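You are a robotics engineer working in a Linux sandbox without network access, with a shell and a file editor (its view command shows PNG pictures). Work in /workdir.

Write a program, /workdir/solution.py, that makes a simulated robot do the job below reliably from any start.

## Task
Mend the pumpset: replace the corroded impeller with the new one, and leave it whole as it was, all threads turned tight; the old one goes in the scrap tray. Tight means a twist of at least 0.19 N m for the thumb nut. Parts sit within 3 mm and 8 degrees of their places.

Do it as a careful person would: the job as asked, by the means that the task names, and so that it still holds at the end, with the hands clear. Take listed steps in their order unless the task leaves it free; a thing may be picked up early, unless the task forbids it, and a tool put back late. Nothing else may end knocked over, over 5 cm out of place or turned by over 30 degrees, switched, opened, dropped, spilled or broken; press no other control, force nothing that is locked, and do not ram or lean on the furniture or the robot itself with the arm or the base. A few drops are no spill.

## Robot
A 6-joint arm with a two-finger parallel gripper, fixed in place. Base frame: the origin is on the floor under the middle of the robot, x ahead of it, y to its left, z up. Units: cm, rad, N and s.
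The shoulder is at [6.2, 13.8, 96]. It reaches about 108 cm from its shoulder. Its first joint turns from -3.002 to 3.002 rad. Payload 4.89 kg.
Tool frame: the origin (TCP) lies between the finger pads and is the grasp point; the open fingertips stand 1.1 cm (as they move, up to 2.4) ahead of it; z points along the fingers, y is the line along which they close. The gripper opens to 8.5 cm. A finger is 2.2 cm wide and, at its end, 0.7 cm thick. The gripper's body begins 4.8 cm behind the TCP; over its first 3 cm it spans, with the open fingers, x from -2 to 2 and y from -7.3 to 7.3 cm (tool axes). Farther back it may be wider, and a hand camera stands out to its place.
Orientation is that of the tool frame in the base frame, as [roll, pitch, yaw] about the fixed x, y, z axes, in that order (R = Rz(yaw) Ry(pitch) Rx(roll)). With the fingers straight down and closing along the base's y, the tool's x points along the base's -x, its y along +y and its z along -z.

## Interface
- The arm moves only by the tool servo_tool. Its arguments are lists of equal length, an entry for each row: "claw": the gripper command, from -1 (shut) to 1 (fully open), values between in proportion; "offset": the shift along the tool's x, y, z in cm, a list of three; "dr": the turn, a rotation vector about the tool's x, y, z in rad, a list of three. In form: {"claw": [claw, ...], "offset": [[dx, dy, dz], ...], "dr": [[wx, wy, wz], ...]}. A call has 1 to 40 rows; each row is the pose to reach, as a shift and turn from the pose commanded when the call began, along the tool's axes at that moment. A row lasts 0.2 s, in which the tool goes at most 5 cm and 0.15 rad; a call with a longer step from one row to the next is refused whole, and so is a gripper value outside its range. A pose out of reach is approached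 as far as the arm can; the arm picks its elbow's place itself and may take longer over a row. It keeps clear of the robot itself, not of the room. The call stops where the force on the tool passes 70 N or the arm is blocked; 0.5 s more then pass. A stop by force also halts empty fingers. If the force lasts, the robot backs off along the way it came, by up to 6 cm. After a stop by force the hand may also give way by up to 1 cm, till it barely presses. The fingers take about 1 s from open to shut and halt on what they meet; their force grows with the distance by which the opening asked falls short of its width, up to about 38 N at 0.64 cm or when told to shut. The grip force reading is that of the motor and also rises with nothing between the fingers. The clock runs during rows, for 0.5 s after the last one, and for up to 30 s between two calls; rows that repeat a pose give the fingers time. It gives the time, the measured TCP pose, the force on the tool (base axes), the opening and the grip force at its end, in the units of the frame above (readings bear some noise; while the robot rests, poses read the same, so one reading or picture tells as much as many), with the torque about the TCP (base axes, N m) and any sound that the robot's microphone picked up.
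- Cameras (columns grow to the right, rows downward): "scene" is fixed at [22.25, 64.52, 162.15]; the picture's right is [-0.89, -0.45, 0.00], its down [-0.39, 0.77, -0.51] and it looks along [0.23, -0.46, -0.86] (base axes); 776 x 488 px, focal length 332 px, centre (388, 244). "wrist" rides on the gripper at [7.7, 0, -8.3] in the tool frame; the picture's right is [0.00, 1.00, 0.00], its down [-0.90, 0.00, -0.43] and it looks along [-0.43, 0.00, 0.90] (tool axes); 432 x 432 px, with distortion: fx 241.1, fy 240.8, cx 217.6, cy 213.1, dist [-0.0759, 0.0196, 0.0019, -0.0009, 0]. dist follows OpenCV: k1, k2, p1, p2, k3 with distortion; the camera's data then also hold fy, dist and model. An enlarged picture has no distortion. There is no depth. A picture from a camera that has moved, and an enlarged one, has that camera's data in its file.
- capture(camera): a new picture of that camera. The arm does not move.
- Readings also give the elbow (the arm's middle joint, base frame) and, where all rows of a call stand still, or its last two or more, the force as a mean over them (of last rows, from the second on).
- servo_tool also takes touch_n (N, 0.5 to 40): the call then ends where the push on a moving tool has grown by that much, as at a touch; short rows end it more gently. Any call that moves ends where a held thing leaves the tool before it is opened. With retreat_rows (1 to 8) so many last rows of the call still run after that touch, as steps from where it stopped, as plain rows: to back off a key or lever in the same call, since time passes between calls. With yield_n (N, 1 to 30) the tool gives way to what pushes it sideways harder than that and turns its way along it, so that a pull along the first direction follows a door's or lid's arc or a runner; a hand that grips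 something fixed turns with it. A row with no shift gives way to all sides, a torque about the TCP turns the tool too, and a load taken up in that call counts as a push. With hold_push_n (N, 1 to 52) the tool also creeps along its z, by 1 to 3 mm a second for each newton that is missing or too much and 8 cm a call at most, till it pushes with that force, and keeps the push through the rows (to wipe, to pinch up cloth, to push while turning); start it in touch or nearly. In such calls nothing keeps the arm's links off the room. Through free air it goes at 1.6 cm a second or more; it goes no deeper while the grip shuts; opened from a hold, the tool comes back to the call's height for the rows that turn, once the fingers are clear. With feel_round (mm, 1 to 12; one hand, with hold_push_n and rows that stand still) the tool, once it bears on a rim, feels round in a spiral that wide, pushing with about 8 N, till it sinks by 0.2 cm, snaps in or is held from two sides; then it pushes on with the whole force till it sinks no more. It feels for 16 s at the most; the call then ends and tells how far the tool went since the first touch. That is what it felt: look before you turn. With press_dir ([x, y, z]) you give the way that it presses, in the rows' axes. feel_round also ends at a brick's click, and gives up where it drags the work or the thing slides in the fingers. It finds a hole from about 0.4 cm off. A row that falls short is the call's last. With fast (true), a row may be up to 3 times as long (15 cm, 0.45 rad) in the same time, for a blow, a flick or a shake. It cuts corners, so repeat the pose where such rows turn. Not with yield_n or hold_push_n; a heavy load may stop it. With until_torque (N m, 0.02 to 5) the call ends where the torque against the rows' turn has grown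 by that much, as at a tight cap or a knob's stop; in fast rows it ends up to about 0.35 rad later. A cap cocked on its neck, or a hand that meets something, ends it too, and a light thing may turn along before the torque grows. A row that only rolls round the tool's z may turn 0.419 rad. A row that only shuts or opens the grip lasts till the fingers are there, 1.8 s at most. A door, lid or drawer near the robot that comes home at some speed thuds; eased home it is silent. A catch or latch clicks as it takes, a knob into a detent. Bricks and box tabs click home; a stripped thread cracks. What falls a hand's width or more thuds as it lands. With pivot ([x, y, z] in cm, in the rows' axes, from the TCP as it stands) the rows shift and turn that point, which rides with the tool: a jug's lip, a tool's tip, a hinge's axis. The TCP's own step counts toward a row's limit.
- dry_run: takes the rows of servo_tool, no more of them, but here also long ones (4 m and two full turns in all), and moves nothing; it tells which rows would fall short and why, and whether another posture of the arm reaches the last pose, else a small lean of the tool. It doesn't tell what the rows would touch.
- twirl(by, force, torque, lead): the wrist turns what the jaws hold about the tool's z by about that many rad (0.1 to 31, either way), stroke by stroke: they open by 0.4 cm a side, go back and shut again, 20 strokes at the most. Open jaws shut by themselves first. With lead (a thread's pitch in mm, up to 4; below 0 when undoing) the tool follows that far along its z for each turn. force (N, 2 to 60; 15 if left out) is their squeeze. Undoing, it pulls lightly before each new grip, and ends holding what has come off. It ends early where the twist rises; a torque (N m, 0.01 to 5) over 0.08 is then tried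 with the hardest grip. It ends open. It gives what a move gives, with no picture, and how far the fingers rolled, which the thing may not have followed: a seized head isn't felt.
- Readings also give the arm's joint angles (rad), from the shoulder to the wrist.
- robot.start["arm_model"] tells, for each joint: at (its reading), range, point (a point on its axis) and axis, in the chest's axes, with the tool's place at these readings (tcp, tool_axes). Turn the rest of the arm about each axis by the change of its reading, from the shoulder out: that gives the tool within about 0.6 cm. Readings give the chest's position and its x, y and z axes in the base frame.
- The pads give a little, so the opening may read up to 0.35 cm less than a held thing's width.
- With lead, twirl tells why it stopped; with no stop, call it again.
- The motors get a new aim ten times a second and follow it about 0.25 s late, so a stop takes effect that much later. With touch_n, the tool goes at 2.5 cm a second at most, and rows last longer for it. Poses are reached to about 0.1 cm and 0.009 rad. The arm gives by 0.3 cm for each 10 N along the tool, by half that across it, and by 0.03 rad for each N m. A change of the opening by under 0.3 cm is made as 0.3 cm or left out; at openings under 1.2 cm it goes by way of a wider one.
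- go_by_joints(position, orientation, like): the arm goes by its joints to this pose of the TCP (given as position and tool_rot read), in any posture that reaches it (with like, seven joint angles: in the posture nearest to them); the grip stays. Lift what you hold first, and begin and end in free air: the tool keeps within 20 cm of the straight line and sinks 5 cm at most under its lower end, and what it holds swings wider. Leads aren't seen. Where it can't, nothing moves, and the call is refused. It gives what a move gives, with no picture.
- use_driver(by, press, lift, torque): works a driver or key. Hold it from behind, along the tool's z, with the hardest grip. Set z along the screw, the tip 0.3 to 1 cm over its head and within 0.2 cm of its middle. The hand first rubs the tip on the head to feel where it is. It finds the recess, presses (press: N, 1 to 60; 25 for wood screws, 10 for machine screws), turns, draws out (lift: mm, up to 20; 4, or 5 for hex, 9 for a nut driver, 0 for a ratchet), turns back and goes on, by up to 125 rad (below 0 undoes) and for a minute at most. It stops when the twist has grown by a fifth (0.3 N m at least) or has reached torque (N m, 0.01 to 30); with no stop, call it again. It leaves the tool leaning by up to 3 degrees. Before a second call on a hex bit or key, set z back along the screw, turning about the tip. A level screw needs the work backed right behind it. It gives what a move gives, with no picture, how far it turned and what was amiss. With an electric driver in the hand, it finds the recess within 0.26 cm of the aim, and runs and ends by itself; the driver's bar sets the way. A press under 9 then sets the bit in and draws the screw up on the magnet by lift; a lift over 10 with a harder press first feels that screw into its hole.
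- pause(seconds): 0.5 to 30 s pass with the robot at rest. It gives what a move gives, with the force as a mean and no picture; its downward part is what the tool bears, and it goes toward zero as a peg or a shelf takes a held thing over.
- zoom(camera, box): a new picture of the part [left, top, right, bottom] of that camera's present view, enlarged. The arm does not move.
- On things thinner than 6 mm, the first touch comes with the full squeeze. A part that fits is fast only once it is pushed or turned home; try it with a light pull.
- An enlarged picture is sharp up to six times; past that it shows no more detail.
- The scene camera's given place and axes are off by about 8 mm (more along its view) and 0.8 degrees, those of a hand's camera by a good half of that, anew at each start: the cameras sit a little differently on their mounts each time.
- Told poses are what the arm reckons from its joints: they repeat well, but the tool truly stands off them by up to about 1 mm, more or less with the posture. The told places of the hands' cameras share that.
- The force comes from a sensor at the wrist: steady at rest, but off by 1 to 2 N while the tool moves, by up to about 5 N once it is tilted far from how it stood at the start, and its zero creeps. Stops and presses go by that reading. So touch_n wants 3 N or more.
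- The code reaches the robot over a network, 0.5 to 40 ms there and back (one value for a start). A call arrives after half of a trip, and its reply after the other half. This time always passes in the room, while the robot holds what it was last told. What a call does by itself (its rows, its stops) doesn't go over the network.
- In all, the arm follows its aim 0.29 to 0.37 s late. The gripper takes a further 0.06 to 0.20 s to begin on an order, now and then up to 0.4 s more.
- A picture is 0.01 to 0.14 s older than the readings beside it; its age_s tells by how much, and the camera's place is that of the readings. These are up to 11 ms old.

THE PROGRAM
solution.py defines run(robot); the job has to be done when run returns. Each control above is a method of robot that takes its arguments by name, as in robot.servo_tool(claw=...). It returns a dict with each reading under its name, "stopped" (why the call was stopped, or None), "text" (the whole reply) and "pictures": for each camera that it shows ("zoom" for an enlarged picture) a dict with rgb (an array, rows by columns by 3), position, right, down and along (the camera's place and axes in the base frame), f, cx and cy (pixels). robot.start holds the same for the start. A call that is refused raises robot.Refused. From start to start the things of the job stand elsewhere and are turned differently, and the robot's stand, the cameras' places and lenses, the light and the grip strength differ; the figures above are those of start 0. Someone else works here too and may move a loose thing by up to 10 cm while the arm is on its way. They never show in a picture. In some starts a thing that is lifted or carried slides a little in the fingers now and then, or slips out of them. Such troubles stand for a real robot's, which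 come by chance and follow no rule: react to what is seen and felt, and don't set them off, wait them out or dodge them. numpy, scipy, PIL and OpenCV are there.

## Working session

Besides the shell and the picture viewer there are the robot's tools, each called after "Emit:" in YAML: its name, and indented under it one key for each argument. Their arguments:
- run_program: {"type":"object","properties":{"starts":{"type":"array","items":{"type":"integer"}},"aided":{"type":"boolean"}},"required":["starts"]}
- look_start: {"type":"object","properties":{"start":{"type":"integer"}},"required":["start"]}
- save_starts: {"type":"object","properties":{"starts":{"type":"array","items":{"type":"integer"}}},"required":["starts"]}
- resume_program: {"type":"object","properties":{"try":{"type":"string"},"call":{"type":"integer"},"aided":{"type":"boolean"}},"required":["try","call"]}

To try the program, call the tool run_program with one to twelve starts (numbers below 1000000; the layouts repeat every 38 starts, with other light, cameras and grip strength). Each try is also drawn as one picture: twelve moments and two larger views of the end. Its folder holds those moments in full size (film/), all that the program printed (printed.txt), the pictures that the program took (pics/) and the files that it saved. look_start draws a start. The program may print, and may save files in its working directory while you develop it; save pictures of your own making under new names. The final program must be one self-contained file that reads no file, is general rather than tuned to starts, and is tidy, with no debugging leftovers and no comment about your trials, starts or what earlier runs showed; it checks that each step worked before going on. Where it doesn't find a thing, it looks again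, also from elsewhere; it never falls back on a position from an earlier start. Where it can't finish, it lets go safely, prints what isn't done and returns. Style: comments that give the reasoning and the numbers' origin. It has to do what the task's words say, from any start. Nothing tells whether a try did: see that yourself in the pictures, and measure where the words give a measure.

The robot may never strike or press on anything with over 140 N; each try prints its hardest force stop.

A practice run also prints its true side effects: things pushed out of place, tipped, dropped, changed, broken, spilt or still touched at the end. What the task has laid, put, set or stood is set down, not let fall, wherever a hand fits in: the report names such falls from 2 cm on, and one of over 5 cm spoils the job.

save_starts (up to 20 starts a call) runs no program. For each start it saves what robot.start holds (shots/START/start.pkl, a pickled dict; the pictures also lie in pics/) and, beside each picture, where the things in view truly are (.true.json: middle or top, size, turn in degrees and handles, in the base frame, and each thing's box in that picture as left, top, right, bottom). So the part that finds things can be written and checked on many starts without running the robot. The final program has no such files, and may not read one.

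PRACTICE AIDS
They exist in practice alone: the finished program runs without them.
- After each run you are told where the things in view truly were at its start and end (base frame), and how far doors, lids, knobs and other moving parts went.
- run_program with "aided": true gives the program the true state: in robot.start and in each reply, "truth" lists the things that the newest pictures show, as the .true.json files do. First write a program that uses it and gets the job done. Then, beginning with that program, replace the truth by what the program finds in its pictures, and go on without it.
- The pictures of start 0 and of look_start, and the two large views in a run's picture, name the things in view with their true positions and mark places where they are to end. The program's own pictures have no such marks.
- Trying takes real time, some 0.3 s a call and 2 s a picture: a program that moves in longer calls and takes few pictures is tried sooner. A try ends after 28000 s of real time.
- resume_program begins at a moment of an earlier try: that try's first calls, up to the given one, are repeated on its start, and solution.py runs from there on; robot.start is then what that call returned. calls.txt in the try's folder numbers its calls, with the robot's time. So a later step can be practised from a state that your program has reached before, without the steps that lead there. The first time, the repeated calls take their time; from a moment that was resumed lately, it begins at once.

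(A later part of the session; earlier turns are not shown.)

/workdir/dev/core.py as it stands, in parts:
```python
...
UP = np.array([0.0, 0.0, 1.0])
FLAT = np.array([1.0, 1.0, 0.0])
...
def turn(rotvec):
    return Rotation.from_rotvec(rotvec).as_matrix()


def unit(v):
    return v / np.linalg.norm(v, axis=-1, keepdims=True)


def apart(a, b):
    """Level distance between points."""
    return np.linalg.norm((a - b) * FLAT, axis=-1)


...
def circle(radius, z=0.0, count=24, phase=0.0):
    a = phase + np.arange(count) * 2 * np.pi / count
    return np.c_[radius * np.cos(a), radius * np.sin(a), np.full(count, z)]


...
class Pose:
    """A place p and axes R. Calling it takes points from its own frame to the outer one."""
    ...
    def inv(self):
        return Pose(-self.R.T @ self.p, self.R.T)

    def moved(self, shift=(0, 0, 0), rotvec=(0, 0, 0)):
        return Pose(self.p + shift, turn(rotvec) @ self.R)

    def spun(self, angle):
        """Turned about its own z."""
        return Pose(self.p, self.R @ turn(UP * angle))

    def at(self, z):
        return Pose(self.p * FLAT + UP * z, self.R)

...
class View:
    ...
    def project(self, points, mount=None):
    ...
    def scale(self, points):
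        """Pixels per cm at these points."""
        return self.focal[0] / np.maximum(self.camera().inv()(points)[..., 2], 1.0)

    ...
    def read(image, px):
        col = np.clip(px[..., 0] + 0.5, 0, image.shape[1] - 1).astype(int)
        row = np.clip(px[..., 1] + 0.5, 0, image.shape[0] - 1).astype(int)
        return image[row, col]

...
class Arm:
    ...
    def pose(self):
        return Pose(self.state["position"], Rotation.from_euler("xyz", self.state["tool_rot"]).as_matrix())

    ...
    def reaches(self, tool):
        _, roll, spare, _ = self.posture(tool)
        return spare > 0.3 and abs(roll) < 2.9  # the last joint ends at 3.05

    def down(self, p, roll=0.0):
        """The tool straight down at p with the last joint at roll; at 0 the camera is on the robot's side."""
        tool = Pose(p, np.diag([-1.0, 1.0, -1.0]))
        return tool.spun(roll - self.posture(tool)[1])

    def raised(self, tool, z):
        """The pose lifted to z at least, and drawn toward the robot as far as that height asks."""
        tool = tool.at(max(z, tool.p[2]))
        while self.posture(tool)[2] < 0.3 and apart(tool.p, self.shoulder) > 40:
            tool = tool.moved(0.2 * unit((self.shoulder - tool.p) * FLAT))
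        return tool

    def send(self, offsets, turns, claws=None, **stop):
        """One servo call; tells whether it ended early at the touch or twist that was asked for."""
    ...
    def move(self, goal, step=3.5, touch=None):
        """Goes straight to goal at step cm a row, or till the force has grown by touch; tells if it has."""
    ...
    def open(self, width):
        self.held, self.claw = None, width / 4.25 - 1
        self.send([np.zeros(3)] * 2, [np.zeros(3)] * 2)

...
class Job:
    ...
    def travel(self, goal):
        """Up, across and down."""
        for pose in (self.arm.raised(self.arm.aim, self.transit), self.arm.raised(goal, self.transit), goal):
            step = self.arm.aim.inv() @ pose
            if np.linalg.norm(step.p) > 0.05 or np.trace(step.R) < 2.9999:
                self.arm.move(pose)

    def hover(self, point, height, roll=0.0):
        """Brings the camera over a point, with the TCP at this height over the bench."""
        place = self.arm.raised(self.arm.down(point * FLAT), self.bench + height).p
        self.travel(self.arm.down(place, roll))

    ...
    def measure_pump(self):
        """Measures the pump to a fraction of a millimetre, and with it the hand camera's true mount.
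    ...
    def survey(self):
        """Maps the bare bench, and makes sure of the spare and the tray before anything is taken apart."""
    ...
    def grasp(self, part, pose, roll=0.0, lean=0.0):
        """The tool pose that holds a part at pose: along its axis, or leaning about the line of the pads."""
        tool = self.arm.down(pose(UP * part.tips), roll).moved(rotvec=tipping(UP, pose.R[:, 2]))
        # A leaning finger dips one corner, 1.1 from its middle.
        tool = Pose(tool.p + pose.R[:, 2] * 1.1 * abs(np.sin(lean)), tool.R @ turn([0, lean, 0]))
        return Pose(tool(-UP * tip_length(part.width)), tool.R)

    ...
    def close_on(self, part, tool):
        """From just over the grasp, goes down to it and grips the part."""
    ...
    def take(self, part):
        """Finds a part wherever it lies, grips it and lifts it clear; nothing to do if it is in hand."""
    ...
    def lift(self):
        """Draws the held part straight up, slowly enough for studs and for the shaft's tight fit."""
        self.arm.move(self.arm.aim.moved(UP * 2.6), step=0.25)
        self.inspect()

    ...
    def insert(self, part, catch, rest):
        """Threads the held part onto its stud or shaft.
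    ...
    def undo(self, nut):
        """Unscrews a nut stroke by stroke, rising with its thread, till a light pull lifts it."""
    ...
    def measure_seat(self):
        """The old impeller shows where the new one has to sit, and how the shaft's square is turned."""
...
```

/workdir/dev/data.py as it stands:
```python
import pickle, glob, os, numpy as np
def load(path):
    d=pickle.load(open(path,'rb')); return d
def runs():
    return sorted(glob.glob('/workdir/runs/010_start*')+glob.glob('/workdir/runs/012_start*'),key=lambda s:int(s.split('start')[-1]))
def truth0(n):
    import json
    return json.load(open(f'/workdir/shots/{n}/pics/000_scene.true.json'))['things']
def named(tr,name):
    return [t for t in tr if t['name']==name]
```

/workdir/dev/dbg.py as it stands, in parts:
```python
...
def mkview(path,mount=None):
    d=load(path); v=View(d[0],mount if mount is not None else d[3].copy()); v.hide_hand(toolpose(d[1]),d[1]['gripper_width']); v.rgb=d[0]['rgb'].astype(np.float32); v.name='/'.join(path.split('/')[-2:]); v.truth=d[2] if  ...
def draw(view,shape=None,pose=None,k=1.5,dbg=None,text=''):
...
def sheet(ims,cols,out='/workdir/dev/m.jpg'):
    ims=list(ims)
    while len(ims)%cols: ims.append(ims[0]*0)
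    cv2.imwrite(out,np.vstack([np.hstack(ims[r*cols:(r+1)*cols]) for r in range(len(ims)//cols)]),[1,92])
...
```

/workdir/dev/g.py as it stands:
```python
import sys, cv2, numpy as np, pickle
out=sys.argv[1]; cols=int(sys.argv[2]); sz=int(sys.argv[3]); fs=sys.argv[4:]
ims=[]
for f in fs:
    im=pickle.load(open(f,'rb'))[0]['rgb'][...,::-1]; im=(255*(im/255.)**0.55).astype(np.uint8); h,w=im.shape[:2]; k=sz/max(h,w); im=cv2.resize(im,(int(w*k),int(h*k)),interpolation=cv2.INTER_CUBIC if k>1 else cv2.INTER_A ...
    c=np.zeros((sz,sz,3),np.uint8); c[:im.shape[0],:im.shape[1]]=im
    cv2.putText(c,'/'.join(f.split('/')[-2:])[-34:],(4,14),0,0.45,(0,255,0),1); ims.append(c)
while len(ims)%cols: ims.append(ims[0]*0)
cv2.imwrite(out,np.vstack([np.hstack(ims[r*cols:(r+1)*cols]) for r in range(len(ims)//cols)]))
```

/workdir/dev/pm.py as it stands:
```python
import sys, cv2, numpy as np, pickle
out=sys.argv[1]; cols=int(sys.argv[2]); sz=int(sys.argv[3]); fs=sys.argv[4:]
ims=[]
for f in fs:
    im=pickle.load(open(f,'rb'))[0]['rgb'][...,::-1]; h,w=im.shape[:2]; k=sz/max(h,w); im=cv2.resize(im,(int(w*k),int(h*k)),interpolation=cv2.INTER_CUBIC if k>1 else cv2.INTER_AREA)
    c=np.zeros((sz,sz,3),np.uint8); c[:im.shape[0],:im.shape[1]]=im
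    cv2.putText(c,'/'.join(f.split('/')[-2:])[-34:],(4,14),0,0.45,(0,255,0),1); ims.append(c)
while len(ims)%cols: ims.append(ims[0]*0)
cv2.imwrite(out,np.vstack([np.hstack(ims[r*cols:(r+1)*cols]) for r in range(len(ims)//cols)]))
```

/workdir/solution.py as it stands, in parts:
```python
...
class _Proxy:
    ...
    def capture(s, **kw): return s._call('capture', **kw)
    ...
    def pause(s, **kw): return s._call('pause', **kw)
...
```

```bash
cd /workdir; cp dev/core.py dev/core_v1.py; cat > dev/exp_drop.py <<'E'

# ======================= drop experiment =======================
import pickle as _pk
def run(robot):
    rng = np.random.default_rng(int(robot.start['pictures']['scene']['rgb'].sum()) % 100000)
    job = Job(robot); arm = job.arm; f = open('log.txt', 'w'); cnt = [0]
    def log(m): f.write(m + '\n'); f.flush()
    def save(r, tag):
        cnt[0] += 1
        _pk.dump((list(r['pictures'].values())[0], {k: v for k, v in arm.state.items() if k != 'pictures'}, r.get('truth'), job.mount.copy()), open('v%03d_%s.pkl' % (cnt[0], tag), 'wb'))
        return r
    job.measure_pump(); job.survey()
    log('pump %s %s' % (job.pump.p.tolist(), job.pump.R[:, 0].tolist()))
    _pk.dump((job.pump.p, job.pump.R, job.mount), open('pump.pkl', 'wb'))
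    inward = arm.down(job.pump.p).R[:, 0]
    def zoom(p, rad, tag):
        point, size = (job.first_tool @ arm.pose.inv())(p), 432
        half = np.clip(rad * job.first_view.scale(point), size / 12, size / 2)
        middle = np.clip(job.first_view.project(point), half, size - half)
        return save(robot.zoom(camera='wrist', box=np.r_[middle - half, middle + half].round().astype(int).tolist()), tag)
    # side views of the pump
    for a in (-1.2, 1.2):
        d = turn(UP * a) @ inward
        tool = arm.down(job.pump.p + d * 17 + UP * 9); 
        tool = tool.spun(np.arctan2(np.cross(tool.R[:, 0], d) @ tool.R[:, 2], tool.R[:, 0] @ d))
        tool = Pose(tool.p, tool.R @ turn([0, -0.45, 0]))
        if arm.reaches(tool):
            job.travel(tool); save(robot.capture(camera='wrist'), 'side'); zoom(job.pump.p - UP * 8, 13, 'sidez')
    def drop(part, r, z):
        try:
            tool = arm.aim
            arm.move(tool.moved(UP * (z - part.pose.p[2])))
            tool = arm.aim; a = rng.uniform(-1.3, 1.3); d = turn(UP * a) @ inward
            goal = job.pump.p + d * r; v = rng.choice([0.0, 1.0, 2.5]) * rng.choice([-1, 1, 1])
            arm.move(Pose(goal - d * v * 3, tool.R).at(tool.p[2]))
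            arm.held = None
            off = [arm.aim.R.T @ (d * v * k) for k in range(1, 6)]
            w = (part.width + 0.5) / 4.25 - 1
            arm.send(off, [np.zeros(3)] * 5, claws=[-1, -1, w, w, w])
            arm.open(8.5); robot.pause(seconds=3)
            job.hover(job.pump.p + inward * 10, 40)
            tr = save(robot.capture(camera='wrist'), 'over')['truth'] + robot.capture(camera='scene')['truth']
            nm = {'cover': 'pump cover'}.get(part.name, part.name)
            seen = {tuple(t['centre']): t for t in tr if t['name'] == nm}
            ts = [t for c, t in seen.items() if not any(np.linalg.norm(np.array(c) - (o.pose(UP * 1.2))) < 0.6 for o in job.parts if o is not part and o.pose is not None)]
            log('%s r %.1f a %.1f v %.0f -> %s' % (part.name, r, a, v * 5, [('r %.1f z %.1f tilt %d' % (apart(np.array(t['centre']), job.pump.p), t['centre'][2] - job.bench, t['tilt'])) for t in ts]))
            part.pose = None
            for t in ts[:1]:
                c = np.array(t['centre']); part.pose = Pose(c - UP * 1.2)
                for h, roll in ((31, 0.0), (31, 1.8), (31, -1.8)) if t['tilt'] > 3 else ():
                    job.hover(c, h, roll); save(robot.capture(camera='wrist'), 'hov'); zoom(c, 1.15 * part.radius + 1.4, nm.split()[-1] + '_' + nm[0])
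                    if apart(c, job.pump.p) > 14:
                        job.travel(arm.down(c + UP * 7, roll)); zoom(c, 1.15 * part.radius + 1.4, nm.split()[-1] + '_' + nm[0] + 'near')
            return ts
        except (Mishap, robot.Refused) as e: log('! %s %r' % (part.name, e))
    z0 = job.pump.p[2]
    try:
        for nut in job.nuts:
            job.undo(nut); drop(nut, rng.uniform(6, 12), z0 + 4)
        tool = job.grasp(job.cover, job.cover.seat); arm.open(4.5); job.travel(tool.moved(UP * 2.6)); job.close_on(job.cover, tool); job.lift()
        ts = drop(job.cover, rng.uniform(3, 13), z0 + 2.7)
        if ts and ts[0]['centre'][2] > z0: return
        job.measure_seat(); old = job.old
        tool = job.grasp(old, old.seat); arm.open(3.4); job.travel(tool.moved(UP * 2.6)); job.close_on(old, tool); job.lift()
        drop(old, rng.uniform(3, 11), z0 + 2.7)
        job.take(job.new); arm.move(arm.raised(arm.aim, job.transit)); drop(job.new, rng.uniform(1, 9), z0 + 2.7)
    except (Mishap, robot.Refused) as e: log('! %r' % e)
    finally:
        arm.open(8.5); arm.move(arm.raised(arm.aim, job.transit + 12)); save(robot.capture(camera='scene'), 'scene')
E
cat dev/core.py dev/exp_drop.py > solution.py; python3 -c "import ast;ast.parse(open('/workdir/solution.py').read())"
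```

```text
(no output)
```

Emit:
run_program:
  starts: [0,2,4,5,7,10,12,13,14,16,25,36]
  aided: true

```text
start 0: the program ran to its end; ended at 442 s after 213 calls; force stops 0; side effects: none; picture: runs/015_start0/film.png
truly, at the start (base frame, cm): new impeller middle [59.9, 38.3, 75.2], turned 145.0 degrees; pump cover middle [66.1, 59.1, 91.4], turned -45.0 degrees; thumb nut middle [62.8, 55.7, 92.1], turned -45.0 degrees; thumb nut middle [70.6, 57.9, 92.1], turned -45.0 degrees; thumb nut middle [64.9, 63.6, 92.1], turned -45.0 degrees; scrap tray top [47.3, 78.5, 74.4], turned -45.0 degrees
truly, at the end (base frame, cm): new impeller middle [59.9, 38.3, 75.2], turned 145.0 degrees; pump cover middle [64.5, 57.5, 92.9], turned -44.0 degrees; thumb nut middle [91.4, 24.6, 75.2], turned -137.0 degrees; thumb nut middle [71.2, 48.9, 75.2], turned -145.0 degrees; thumb nut middle [100.2, 32.5, 75.2], turned -124.0 degrees; scrap tray top [47.3, 78.5, 74.4], turned -45.0 degrees

start 2: the program ran to its end; ended at 480 s after 231 calls; force stops 0; side effects: none; picture: runs/015_start2/film.png
truly, at the start (base frame, cm): new impeller middle [52.9, 34.1, 75.2], turned 13.0 degrees; pump cover middle [62.6, 48.5, 91.4], turned -45.0 degrees; thumb nut middle [59.2, 45.1, 92.1], turned -45.0 degrees; thumb nut middle [67.1, 47.2, 92.1], turned -45.0 degrees; thumb nut middle [61.3, 53.0, 92.1], turned -45.0 degrees; scrap tray top [43.8, 67.9, 74.4], turned -45.0 degrees
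truly, at the end (base frame, cm):

start 4: the program ran to its end; ended at 425 s after 197 calls; force stops 0; side effects: sparepump worn was dropped, not set down; picture: runs/015_start4/film.png
truly, at the start (base frame, cm): new impeller middle [43.1, 30.9, 75.2], turned -99.0 degrees; pump cover middle [55.5, 48.4, 91.4], turned -45.0 degrees; thumb nut middle [52.2, 45.1, 92.1], turned -45.0 degrees; thumb nut middle [60.0, 47.2, 92.1], turned -45.0 degrees; thumb nut middle [54.3, 53.0, 92.1], turned -45.0 degrees; scrap tray top [36.8, 67.9, 74.4], turned -45.0 degrees
truly, at the end (base frame, cm):

start 5: the program ran to its end; ended at 519 s after 253 calls; force stops 0; side effects: sparepump cover was dropped, not set down; sparepump impeller was dropped, not set down; picture: runs/015_start5/film.png
truly, at the start (base frame, cm): new impeller middle [34.3, 61.6, 75.2], turned -175.0 degrees; pump cover middle [51.9, 59.1, 91.4], turned -45.0 degrees; thumb nut middle [48.6, 55.7, 92.1], turned -45.0 degrees; thumb nut middle [56.5, 57.8, 92.1], turned -45.0 degrees; thumb nut middle [50.7, 63.6, 92.1], turned -45.0 degrees; scrap tray top [33.2, 78.5, 74.4], turned -45.0 degrees
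truly, at the end (base frame, cm):

start 7: the program ran to its end; ended at 623 s after 330 calls; force stops 0; side effects: sparepump worn was dropped, not set down; picture: runs/015_start7/film.png
truly, at the start (base frame, cm): new impeller middle [65.2, 41.5, 75.2], turned -51.0 degrees; pump cover middle [62.6, 62.6, 91.4], turned -45.0 degrees; thumb nut middle [59.3, 59.3, 92.1], turned -45.0 degrees; thumb nut middle [67.1, 61.4, 92.1], turned -45.0 degrees; thumb nut middle [61.4, 67.1, 92.1], turned -45.0 degrees; scrap tray top [43.8, 82.0, 74.4], turned -45.0 degrees
truly, at the end (base frame, cm): pump cover middle [62.1, 38.4, 75.4], turned 45.0 degrees; thumb nut middle [56.6, 64.2, 75.7], turned -31.0 degrees; thumb nut middle [45.8, 62.9, 75.2], turned -174.0 degrees; thumb nut middle [42.5, 52.4, 75.2], turned 68.0 degrees; corroded impeller middle [50.7, 43.9, 75.6], turned 87.0 degrees; scrap tray top [43.8, 82.0, 74.4], turned -45.0 degrees; scrap tray middle [43.8, 82.0, 75.2], turned -45.0 degrees

start 10: the program ran to its end; ended at 550 s after 291 calls; force stops 0; side effects: sparepump impeller on the floor; sparepump impeller is still touched; picture: runs/015_start10/film.png
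truly, at the start (base frame, cm): new impeller middle [61.2, 46.1, 75.2], turned -126.0 degrees; pump cover middle [55.5, 62.6, 91.4], turned -45.0 degrees; thumb nut middle [52.2, 59.3, 92.1], turned -45.0 degrees; thumb nut middle [60.0, 61.4, 92.1], turned -45.0 degrees; thumb nut middle [54.3, 67.1, 92.1], turned -45.0 degrees; scrap tray top [36.8, 82.0, 74.4], turned -45.0 degrees
truly, at the end (base frame, cm): pump cover middle [27.3, 62.7, 75.2], turned -44.0 degrees; thumb nut middle [24.9, 46.2, 75.2], turned -70.0 degrees; thumb nut middle [59.4, 31.9, 75.2], turned -98.0 degrees; thumb nut middle [45.7, 79.2, 75.2], turned 151.0 degrees; corroded impeller middle [56.2, 59.0, 91.4], turned -53.0 degrees; scrap tray top [36.8, 82.0, 74.4], turned -45.0 degrees

start 12: the program ran to its end; ended at 543 s after 256 calls; force stops 1, the hardest at 73 N; side effects: sparepump worn on the floor; sparepump worn was dropped, not set down; picture: runs/015_start12/film.png
truly, at the start (base frame, cm): new impeller middle [51.5, 63.1, 75.2], turned 16.0 degrees; pump cover middle [62.6, 55.5, 91.4], turned -45.0 degrees; thumb nut middle [59.3, 52.2, 92.1], turned -45.0 degrees; thumb nut middle [67.1, 54.3, 92.1], turned -45.0 degrees; thumb nut middle [61.4, 60.0, 92.1], turned -45.0 degrees; scrap tray top [43.8, 75.0, 74.4], turned -45.0 degrees
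truly, at the end (base frame, cm): new impeller middle [59.2, 44.9, 75.5], turned -25.0 degrees; pump cover middle [40.7, 57.7, 75.2], turned -163.0 degrees; thumb nut middle [55.9, 49.8, 75.2], turned -4.0 degrees; thumb nut middle [47.0, 52.1, 75.2], turned -118.0 degrees; thumb nut middle [55.9, 72.8, 75.2], turned -19.0 degrees; scrap tray top [43.8, 75.0, 74.4], turned -45.0 degrees

start 13: the program ran to its end; ended at 292 s after 136 calls; force stops 1, the hardest at 122 N; side effects: none; picture: runs/015_start13/film.png
truly, at the start (base frame, cm): new impeller middle [47.3, 50.6, 75.2], turned -40.0 degrees; pump cover middle [62.6, 48.4, 91.4], turned -45.0 degrees; thumb nut middle [59.3, 45.1, 92.1], turned -45.0 degrees; thumb nut middle [67.1, 47.2, 92.1], turned -45.0 degrees; thumb nut middle [61.4, 53.0, 92.1], turned -45.0 degrees; scrap tray top [43.8, 67.9, 74.4], turned -45.0 degrees
truly, at the end (base frame, cm): new impeller middle [47.3, 50.6, 75.2], turned -40.0 degrees; pump cover middle [62.6, 48.4, 91.4], turned -45.0 degrees; thumb nut middle [-11.3, 13.3, 5.7], turned -80.0 degrees; thumb nut middle [67.1, 47.2, 92.1], turned -45.0 degrees; thumb nut middle [21.5, -3.9, 5.7], turned 160.0 degrees; scrap tray top [43.8, 67.9, 74.4], turned -45.0 degrees

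start 14: the program ran to its end; ended at 527 s after 268 calls; force stops 0; side effects: sparepump impeller on the floor; picture: runs/015_start14/film.png
truly, at the start (base frame, cm): new impeller middle [68.7, 42.1, 75.2], turned 90.0 degrees; pump cover middle [66.1, 59.0, 91.4], turned -45.0 degrees; thumb nut middle [62.8, 55.7, 92.1], turned -45.0 degrees; thumb nut middle [70.7, 57.8, 92.1], turned -45.0 degrees; thumb nut middle [64.9, 63.6, 92.1], turned -45.0 degrees; scrap tray top [47.4, 78.5, 74.4], turned -45.0 degrees
truly, at the end (base frame, cm): new impeller middle [109.9, -142.8, 1.2], turned 5.0 degrees; pump cover middle [29.9, 78.7, 75.2], turned 127.0 degrees; thumb nut middle [76.2, 55.7, 75.2], turned 18.0 degrees; thumb nut middle [61.8, 50.8, 75.2], turned 95.0 degrees; thumb nut middle [56.4, 75.2, 75.2], turned 147.0 degrees; corroded impeller middle [63.7, 58.2, 92.1], turned -57.0 degrees; scrap tray top [47.3, 78.5, 74.4], turned -45.0 degrees

start 16: the program ran to its end; ended at 562 s after 295 calls; force stops 0; side effects: sparepump impeller on the floor; sparepump impeller was dropped, not set down; sparepump cover was dropped, not set down; picture: runs/015_start16/film.png
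truly, at the start (base frame, cm): new impeller middle [44.7, 39.7, 75.2], turned -8.0 degrees; pump cover middle [62.6, 48.5, 91.4], turned -45.0 degrees; thumb nut middle [59.2, 45.1, 92.1], turned -45.0 degrees; thumb nut middle [67.1, 47.2, 92.1], turned -45.0 degrees; thumb nut middle [61.3, 53.0, 92.1], turned -45.0 degrees; scrap tray top [43.8, 67.9, 74.4], turned -45.0 degrees
truly, at the end (base frame, cm): new impeller middle [-48.0, -92.0, 3.0], turned -131.0 degrees; pump cover middle [52.7, 46.7, 79.9], turned -61.0 degrees; thumb nut middle [57.3, 56.9, 75.2], turned -122.0 degrees; thumb nut middle [48.1, 42.3, 75.2], turned 95.0 degrees; thumb nut middle [50.9, 9.3, 75.2], turned -65.0 degrees; corroded impeller middle [63.3, 43.3, 91.4], turned -49.0 degrees; scrap tray top [43.8, 67.9, 74.4], turned -45.0 degrees

start 25: the program ran to its end; ended at 411 s after 191 calls; force stops 0; side effects: none; picture: runs/015_start25/film.png
truly, at the start (base frame, cm): new impeller middle [50.4, 40.9, 75.2], turned -161.0 degrees; pump cover middle [55.5, 55.5, 91.4], turned -45.0 degrees; thumb nut middle [52.2, 52.2, 92.1], turned -45.0 degrees; thumb nut middle [60.0, 54.3, 92.1], turned -45.0 degrees; thumb nut middle [54.3, 60.1, 92.1], turned -45.0 degrees; scrap tray top [36.7, 75.0, 74.4], turned -45.0 degrees
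truly, at the end (base frame, cm): new impeller middle [50.4, 40.9, 75.2], turned -161.0 degrees; pump cover middle [53.4, 56.3, 93.0], turned -45.0 degrees; thumb nut middle [65.6, 69.8, 75.2], turned 104.0 degrees; thumb nut middle [55.3, 49.3, 75.8], turned -102.0 degrees; thumb nut middle [55.9, 75.0, 75.2], turned -40.0 degrees; scrap tray top [36.7, 75.0, 74.4], turned -45.0 degrees

start 36: the program ran to its end; ended at 450 s after 209 calls; force stops 0; side effects: sparepump nut0 on the floor; picture: runs/015_start36/film.png
truly, at the start (base frame, cm): new impeller middle [47.6, 53.1, 75.2], turned -150.0 degrees; pump cover middle [55.5, 62.6, 91.4], turned -45.0 degrees; thumb nut middle [52.2, 59.3, 92.1], turned -45.0 degrees; thumb nut middle [60.0, 61.4, 92.1], turned -45.0 degrees; thumb nut middle [54.3, 67.1, 92.1], turned -45.0 degrees; scrap tray top [36.7, 82.0, 74.4], turned -45.0 degrees
truly, at the end (base frame, cm):
```

```bash
cd /workdir/runs; cat 015_*/log.txt | grep -v '^pump' | sort | cut -c1-130; ls 015_start13
```

```text
! Mishap('the arm was stopped: stopped in row 3: the held thing left the tool; the commanded pose is now the measured one')
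! Mishap('the new impeller is nowhere to be seen')
! Mishap('the new impeller slipped out of the fingers')
! corroded impeller Mishap('the arm was stopped: stopped in row 29: the force on the tool passed its limit at 73 N (the readings a
! thumb nut Mishap('the arm was stopped: stopped in row 11: the force on the tool passed its limit at 122 N (the readings are from
corroded impeller r 3.2 a -0.2 v 0 -> ['r 2.5 z 18.1 tilt 35']
corroded impeller r 3.2 a -1.1 v -5 -> []
corroded impeller r 3.8 a -0.8 v 12 -> []
corroded impeller r 4.1 a 0.9 v 0 -> ['r 4.0 z 17.4 tilt 0']
corroded impeller r 7.2 a 1.2 v 12 -> ['r 5.2 z 17.4 tilt 0']
corroded impeller r 7.3 a 0.2 v 5 -> ['r 246.7 z -72.4 tilt 139']
corroded impeller r 7.4 a 0.0 v 12 -> []
corroded impeller r 8.7 a -0.6 v 0 -> []
corroded impeller r 8.7 a 0.3 v 0 -> ['r 22.1 z 1.6 tilt 139']
cover r 10.9 a -0.7 v 0 -> ['r 28.1 z 1.2 tilt 0']
cover r 11.0 a -0.4 v 0 -> []
cover r 11.8 a 0.9 v 12 -> ['r 24.2 z 1.4 tilt 172']
cover r 12.3 a 0.5 v 5 -> []
cover r 3.3 a 0.2 v 5 -> ['r 2.3 z 18.9 tilt 2']
cover r 3.6 a -0.0 v 5 -> ['r 22.0 z 1.2 tilt 180']
cover r 4.7 a -1.0 v 12 -> ['r 2.2 z 19.0 tilt 0']
cover r 5.1 a -0.2 v 12 -> ['r 10.0 z 5.8 tilt 73']
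cover r 5.9 a -1.1 v -5 -> ['r 41.2 z 1.2 tilt 180']
cover r 6.0 a 0.9 v 12 -> []
cover r 7.3 a -0.3 v -5 -> []
new impeller r 1.1 a 0.6 v -0 -> ['r 172.8 z -71.0 tilt 90', 'r 173.0 z -71.0 tilt 90']
new impeller r 2.1 a 0.7 v -0 -> ['r 206.5 z -72.8 tilt 0']
new impeller r 4.0 a -0.7 v 5 -> []
new impeller r 5.0 a -0.6 v 12 -> []
new impeller r 5.6 a -0.1 v 0 -> []
new impeller r 5.7 a 0.4 v 0 -> ['r 68.3 z -66.9 tilt 112']
new impeller r 8.6 a 0.7 v 5 -> ['r 11.1 z 1.5 tilt 6']
thumb nut r 10.0 a 0.6 v 5 -> []
thumb nut r 10.1 a -0.5 v 12 -> ['r 17.0 z 1.0 tilt 67']
thumb nut r 10.2 a 1.1 v 0 -> []
thumb nut r 10.5 a 0.7 v -5 -> []
thumb nut r 10.6 a -1.3 v 12 -> ['r 9.9 z 1.2 tilt 90']
thumb nut r 11.3 a -0.3 v 0 -> []
thumb nut r 11.4 a -0.3 v -5 -> []
thumb nut r 11.4 a 0.6 v -0 -> []
thumb nut r 11.5 a -0.5 v -0 -> []
thumb nut r 11.8 a -1.1 v 0 -> ['r 19.3 z 1.2 tilt 180']
thumb nut r 11.9 a -0.1 v 5 -> ['r 16.7 z 1.2 tilt 90']
thumb nut r 6.1 a 0.1 v 0 -> ['r 40.8 z 1.2 tilt 180']
thumb nut r 6.1 a 0.3 v -5 -> ['r 46.4 z 1.2 tilt 90']
thumb nut r 6.2 a -0.3 v 5 -> ['r 14.4 z 1.2 tilt 180']
thumb nut r 6.2 a 0.8 v 5 -> ['r 30.4 z 1.1 tilt 180']
thumb nut r 6.3 a -0.8 v -0 -> ['r 34.6 z 1.2 tilt 180']
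thumb nut r 6.4 a -0.2 v -12 -> []
thumb nut r 6.5 a -0.7 v 0 -> ['r 18.8 z 1.2 tilt 180']
thumb nut r 6.8 a -0.3 v 5 -> []
thumb nut r 7.1 a 1.2 v -5 -> ['r 11.4 z 1.2 tilt 90', 'r 43.2 z 1.2 tilt 90']
thumb nut r 7.3 a -0.1 v 5 -> []
thumb nut r 7.3 a 0.2 v 12 -> ['r 10.7 z 1.2 tilt 90']
thumb nut r 7.3 a 0.6 v -12 -> ['r 37.2 z 1.1 tilt 67']
thumb nut r 7.4 a -0.7 v -5 -> ['r 17.5 z 1.2 tilt 180', 'r 19.5 z 1.2 tilt 180']
thumb nut r 7.5 a 0.7 v 0 -> []
thumb nut r 7.6 a 1.2 v 12 -> ['r 42.8 z 1.2 tilt 90', 'r 43.2 z 1.2 tilt 90']
thumb nut r 7.8 a 1.2 v 12 -> ['r 6.2 z 1.8 tilt 90', 'r 19.5 z 1.2 tilt 180']
thumb nut r 7.9 a -1.1 v 0 -> []
thumb nut r 8.2 a 0.8 v 0 -> ['r 22.5 z 1.2 tilt 90']
thumb nut r 8.5 a -1.0 v 12 -> ['r 6.2 z 1.7 tilt 67']
thumb nut r 8.8 a -0.8 v 5 -> []
thumb nut r 8.8 a 0.3 v 12 -> ['r 81.8 z -68.3 tilt 67']
thumb nut r 8.8 a 0.8 v 0 -> ['r 66.5 z -68.3 tilt 67']
thumb nut r 8.8 a 1.1 v 12 -> ['r 30.9 z 1.2 tilt 180']
thumb nut r 9.1 a 0.5 v 0 -> ['r 9.3 z 1.2 tilt 0']
calls.txt
film
film.png
log.txt
pics
printed.txt
pump.pkl
solution.py
v001_side.pkl
v002_sidez.pkl
v003_side.pkl
v004_sidez.pkl
v005_over.pkl
v006_hov.pkl
v007_nut_t.pkl
v008_nut_tnear.pkl
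v009_hov.pkl
v010_nut_t.pkl
v011_nut_tnear.pkl
v012_hov.pkl
v013_nut_t.pkl
v014_nut_tnear.pkl
v015_over.pkl
v016_hov.pkl
v017_nut_t.pkl
v018_scene.pkl
```

View /workdir/runs/015_start13/film.png

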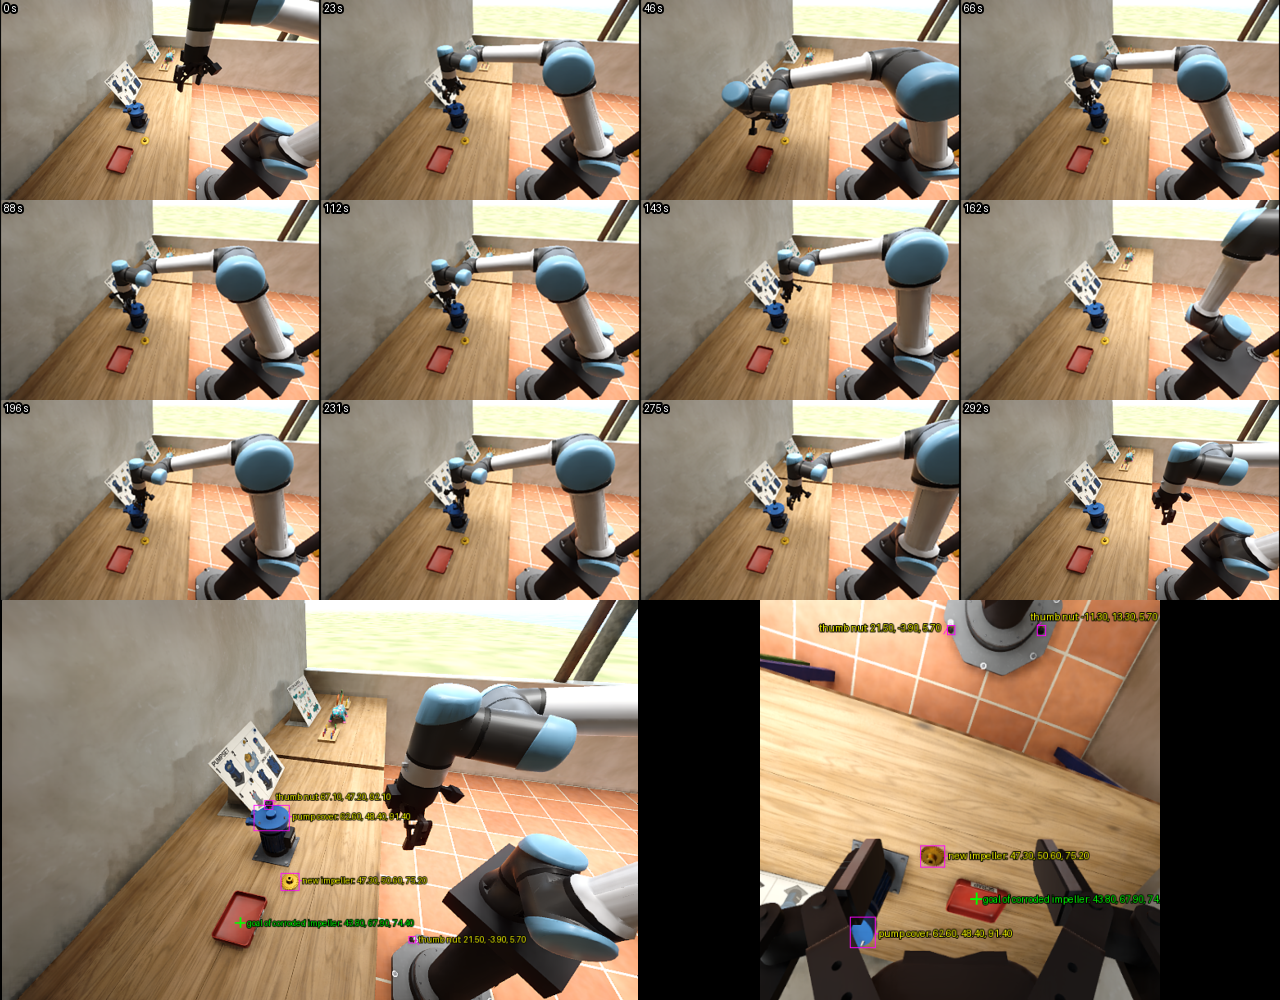

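```bash
cd /workdir/runs; for s in 2 4 5 36; do cat 015_start$s/log.txt | cut -c1-100; ls 015_start$s | grep over | tr '\n' ' '; echo; done; cd ..; python3 dev/pm.py dev/m.jpg 4 430 $(ls runs/015_start2/*over.pkl | head -4) $(ls runs/015_start4/*over.pkl | head -4)
```

```text
pump [62.597683196419645, 48.4992062658404, 90.19166691169265] [-0.25770526425124574, 0.966223574943
thumb nut r 6.1 a 0.3 v -5 -> ['r 46.4 z 1.2 tilt 90']
thumb nut r 7.5 a 0.7 v 0 -> []
thumb nut r 7.3 a -0.1 v 5 -> []
cover r 7.3 a -0.3 v -5 -> []
corroded impeller r 3.2 a -1.1 v -5 -> []
new impeller r 5.0 a -0.6 v 12 -> []
v005_over.pkl v015_over.pkl v016_over.pkl v017_over.pkl v018_over.pkl v019_over.pkl 
pump [55.53328588415893, 48.534485417949504, 90.20166691169266] [-0.25954744191255824, 0.96573035853
thumb nut r 10.5 a 0.7 v -5 -> []
thumb nut r 11.3 a -0.3 v 0 -> []
thumb nut r 6.8 a -0.3 v 5 -> []
cover r 6.0 a 0.9 v 12 -> []
corroded impeller r 8.7 a -0.6 v 0 -> []
! Mishap('the new impeller slipped out of the fingers')
v005_over.pkl v006_over.pkl v007_over.pkl v008_over.pkl v009_over.pkl 
pump [52.04865130455569, 59.04819672631875, 90.26166691169264] [-0.26222465496556924, 0.965006855067
thumb nut r 10.1 a -0.5 v 12 -> ['r 17.0 z 1.0 tilt 67']
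thumb nut r 6.2 a 0.8 v 5 -> ['r 30.4 z 1.1 tilt 180']
thumb nut r 10.0 a 0.6 v 5 -> []
cover r 12.3 a 0.5 v 5 -> []
corroded impeller r 7.4 a 0.0 v 12 -> []
new impeller r 4.0 a -0.7 v 5 -> []
v005_over.pkl v015_over.pkl v025_over.pkl v026_over.pkl v027_over.pkl v028_over.pkl 
pump [55.510840639503286, 62.535214662352416, 90.20166691169266] [-0.25924206146662826, 0.9658123801
thumb nut r 10.2 a 1.1 v 0 -> []
thumb nut r 6.4 a -0.2 v -12 -> []
thumb nut r 7.9 a -1.1 v 0 -> []
cover r 11.0 a -0.4 v 0 -> []
corroded impeller r 3.8 a -0.8 v 12 -> []
new impeller r 5.6 a -0.1 v 0 -> []
v005_over.pkl v006_over.pkl v007_over.pkl v008_over.pkl v009_over.pkl v010_over.pkl 
```

View /workdir/dev/m.jpg

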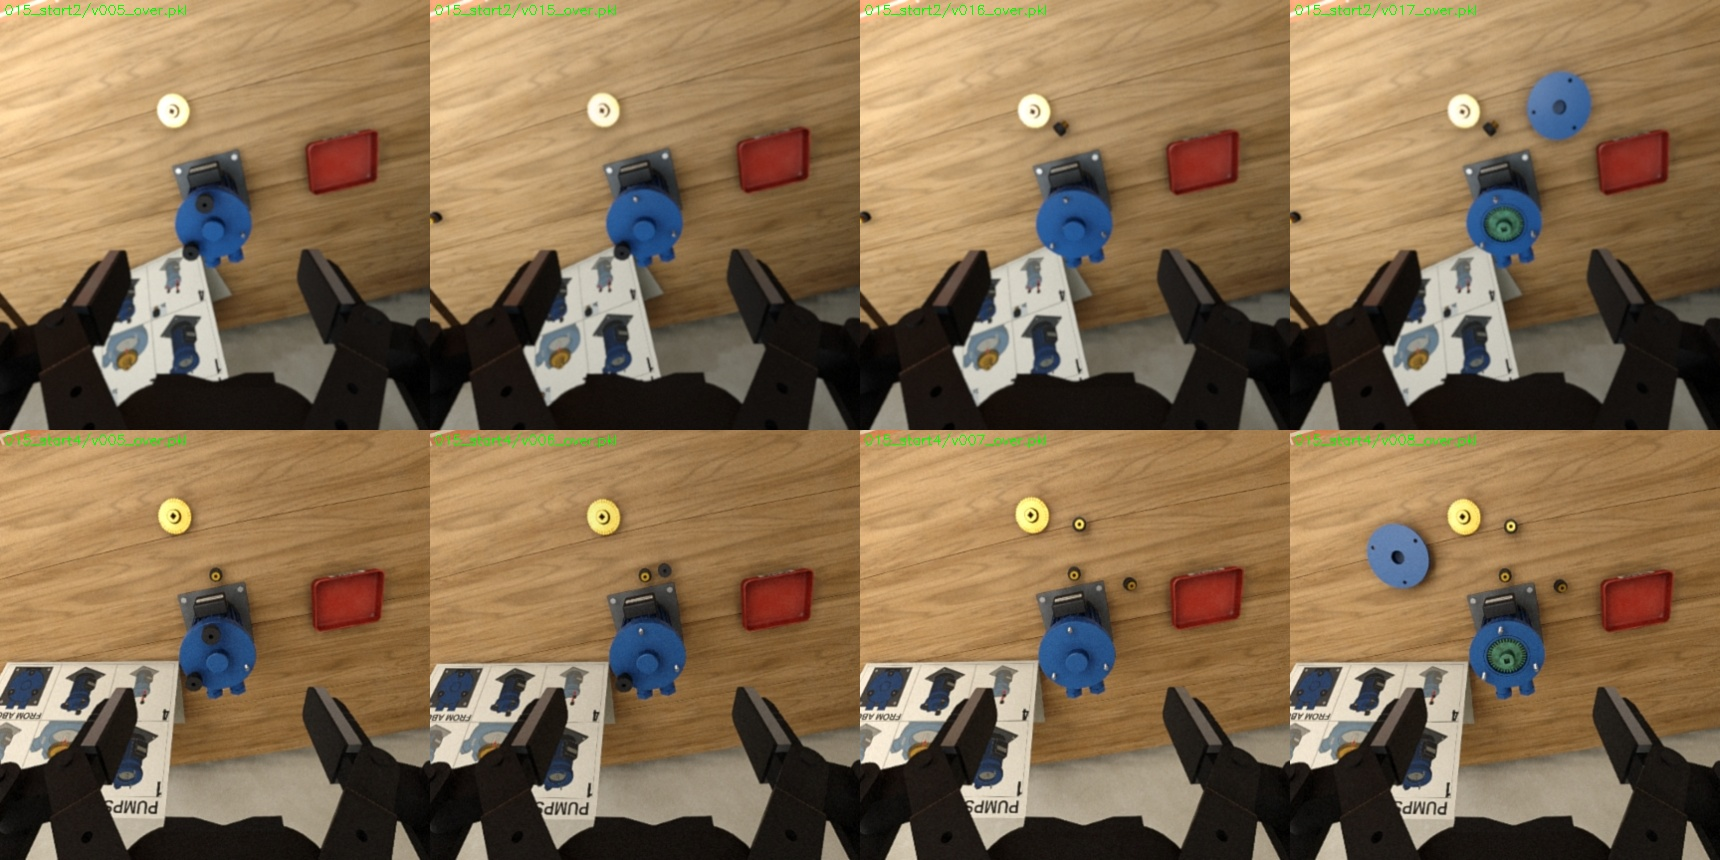

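```bash
cd /workdir; ls runs/015_*/*near.pkl | sed 's/.*_\([a-z]*_[a-z]\)near.pkl/\1/' | sort | uniq -c; ls runs/015_*/*cover_pnear.pkl runs/015_*/*impeller_?near.pkl | tr '\n' ' '; python3 dev/g.py dev/m.jpg 4 430 runs/015_start0/v002_sidez.pkl runs/015_start0/v004_sidez.pkl runs/015_start13/v002_sidez.pkl runs/015_start13/v004_sidez.pkl $(ls runs/015_*/*cover_pnear.pkl | sed -n '1p;5p') $(ls runs/015_start7/*impeller_cnear.pkl | head -2)
```

```text
      9 cover_p
      4 impeller_c
      6 impeller_n
     45 nut_t
runs/015_start10/v040_impeller_nnear.pkl runs/015_start10/v043_impeller_nnear.pkl runs/015_start10/v046_impeller_nnear.pkl runs/015_start12/v011_cover_pnear.pkl runs/015_start12/v014_cover_pnear.pkl runs/015_start12/v017_cover_pnear.pkl runs/015_start12/v021_impeller_cnear.pkl runs/015_start14/v026_cover_pnear.pkl runs/015_start14/v029_cover_pnear.pkl runs/015_start14/v032_cover_pnear.pkl runs/015_start16/v043_impeller_nnear.pkl runs/015_start16/v046_impeller_nnear.pkl runs/015_start16/v049_impeller_nnear.pkl runs/015_start7/v035_cover_pnear.pkl runs/015_start7/v038_cover_pnear.pkl runs/015_start7/v041_cover_pnear.pkl runs/015_start7/v045_impeller_cnear.pkl runs/015_start7/v048_impeller_cnear.pkl runs/015_start7/v051_impeller_cnear.pkl 
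```

View /workdir/dev/m.jpg

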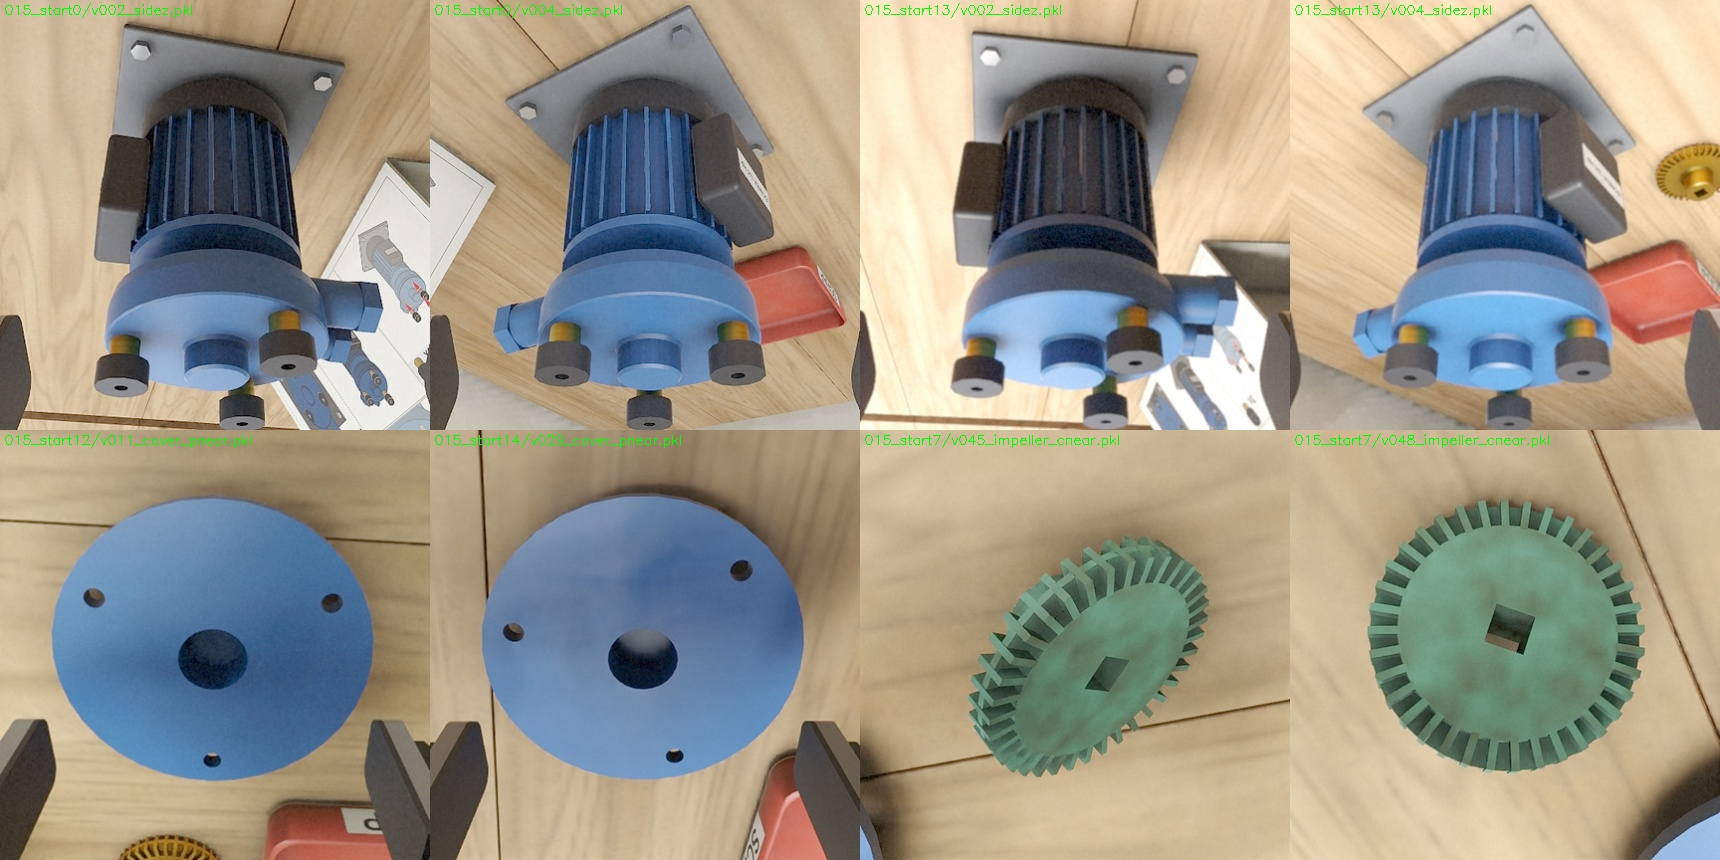

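```bash
cd /workdir; cat > dev/wire.py <<'E'
import sys; sys.path.insert(0,'dev')
from dbg import *
import pickle
def pump(run):
    p,R,m=pickle.load(open(run+'/pump.pkl','rb')); P=Pose(p,R)
    return max((P.spun(k*2*np.pi/3) for k in range(3)),key=lambda q:-q.R[:,0]@unit(p*FLAT))
def box(x0,x1,y0,y1,z0,z1):
    c=np.array([[x,y,z] for x in(x0,x1) for y in(y0,y1) for z in(z0,z1)])
    return [np.linspace(c[i],c[j],12) for i in range(8) for j in range(i) if bin(i^j).count('1')==1]
ims=[]
for run,n in (('runs/015_start0','v002'),('runs/015_start0','v004'),('runs/015_start13','v004')):
    v=mkview(f'{run}/{n}_sidez.pkl'); P=pump(run); im=draw(v,k=1.4)
    L=box(-6.5,6.5,-6.5,6.5,-16.2,-15.6)+box(4.4,7.3,-2.5,2.5,-11,-5.5)+[circle(r,z,60) for r,z in((4.8,-15.6),(5.0,-12.5),(5.0,-4.8),(5.8,-2.4))]+box(-8.6,-5,-3.4,3.4,-2.5,0.1)
    for l in L: cv2.polylines(im,[(v.project(P(l))*1.4).round().astype(np.int32)],False,(0,255,0),1)
    ims.append(im)
sheet(ims,3)
E
python3 dev/wire.py
```

```text
(no output)
```

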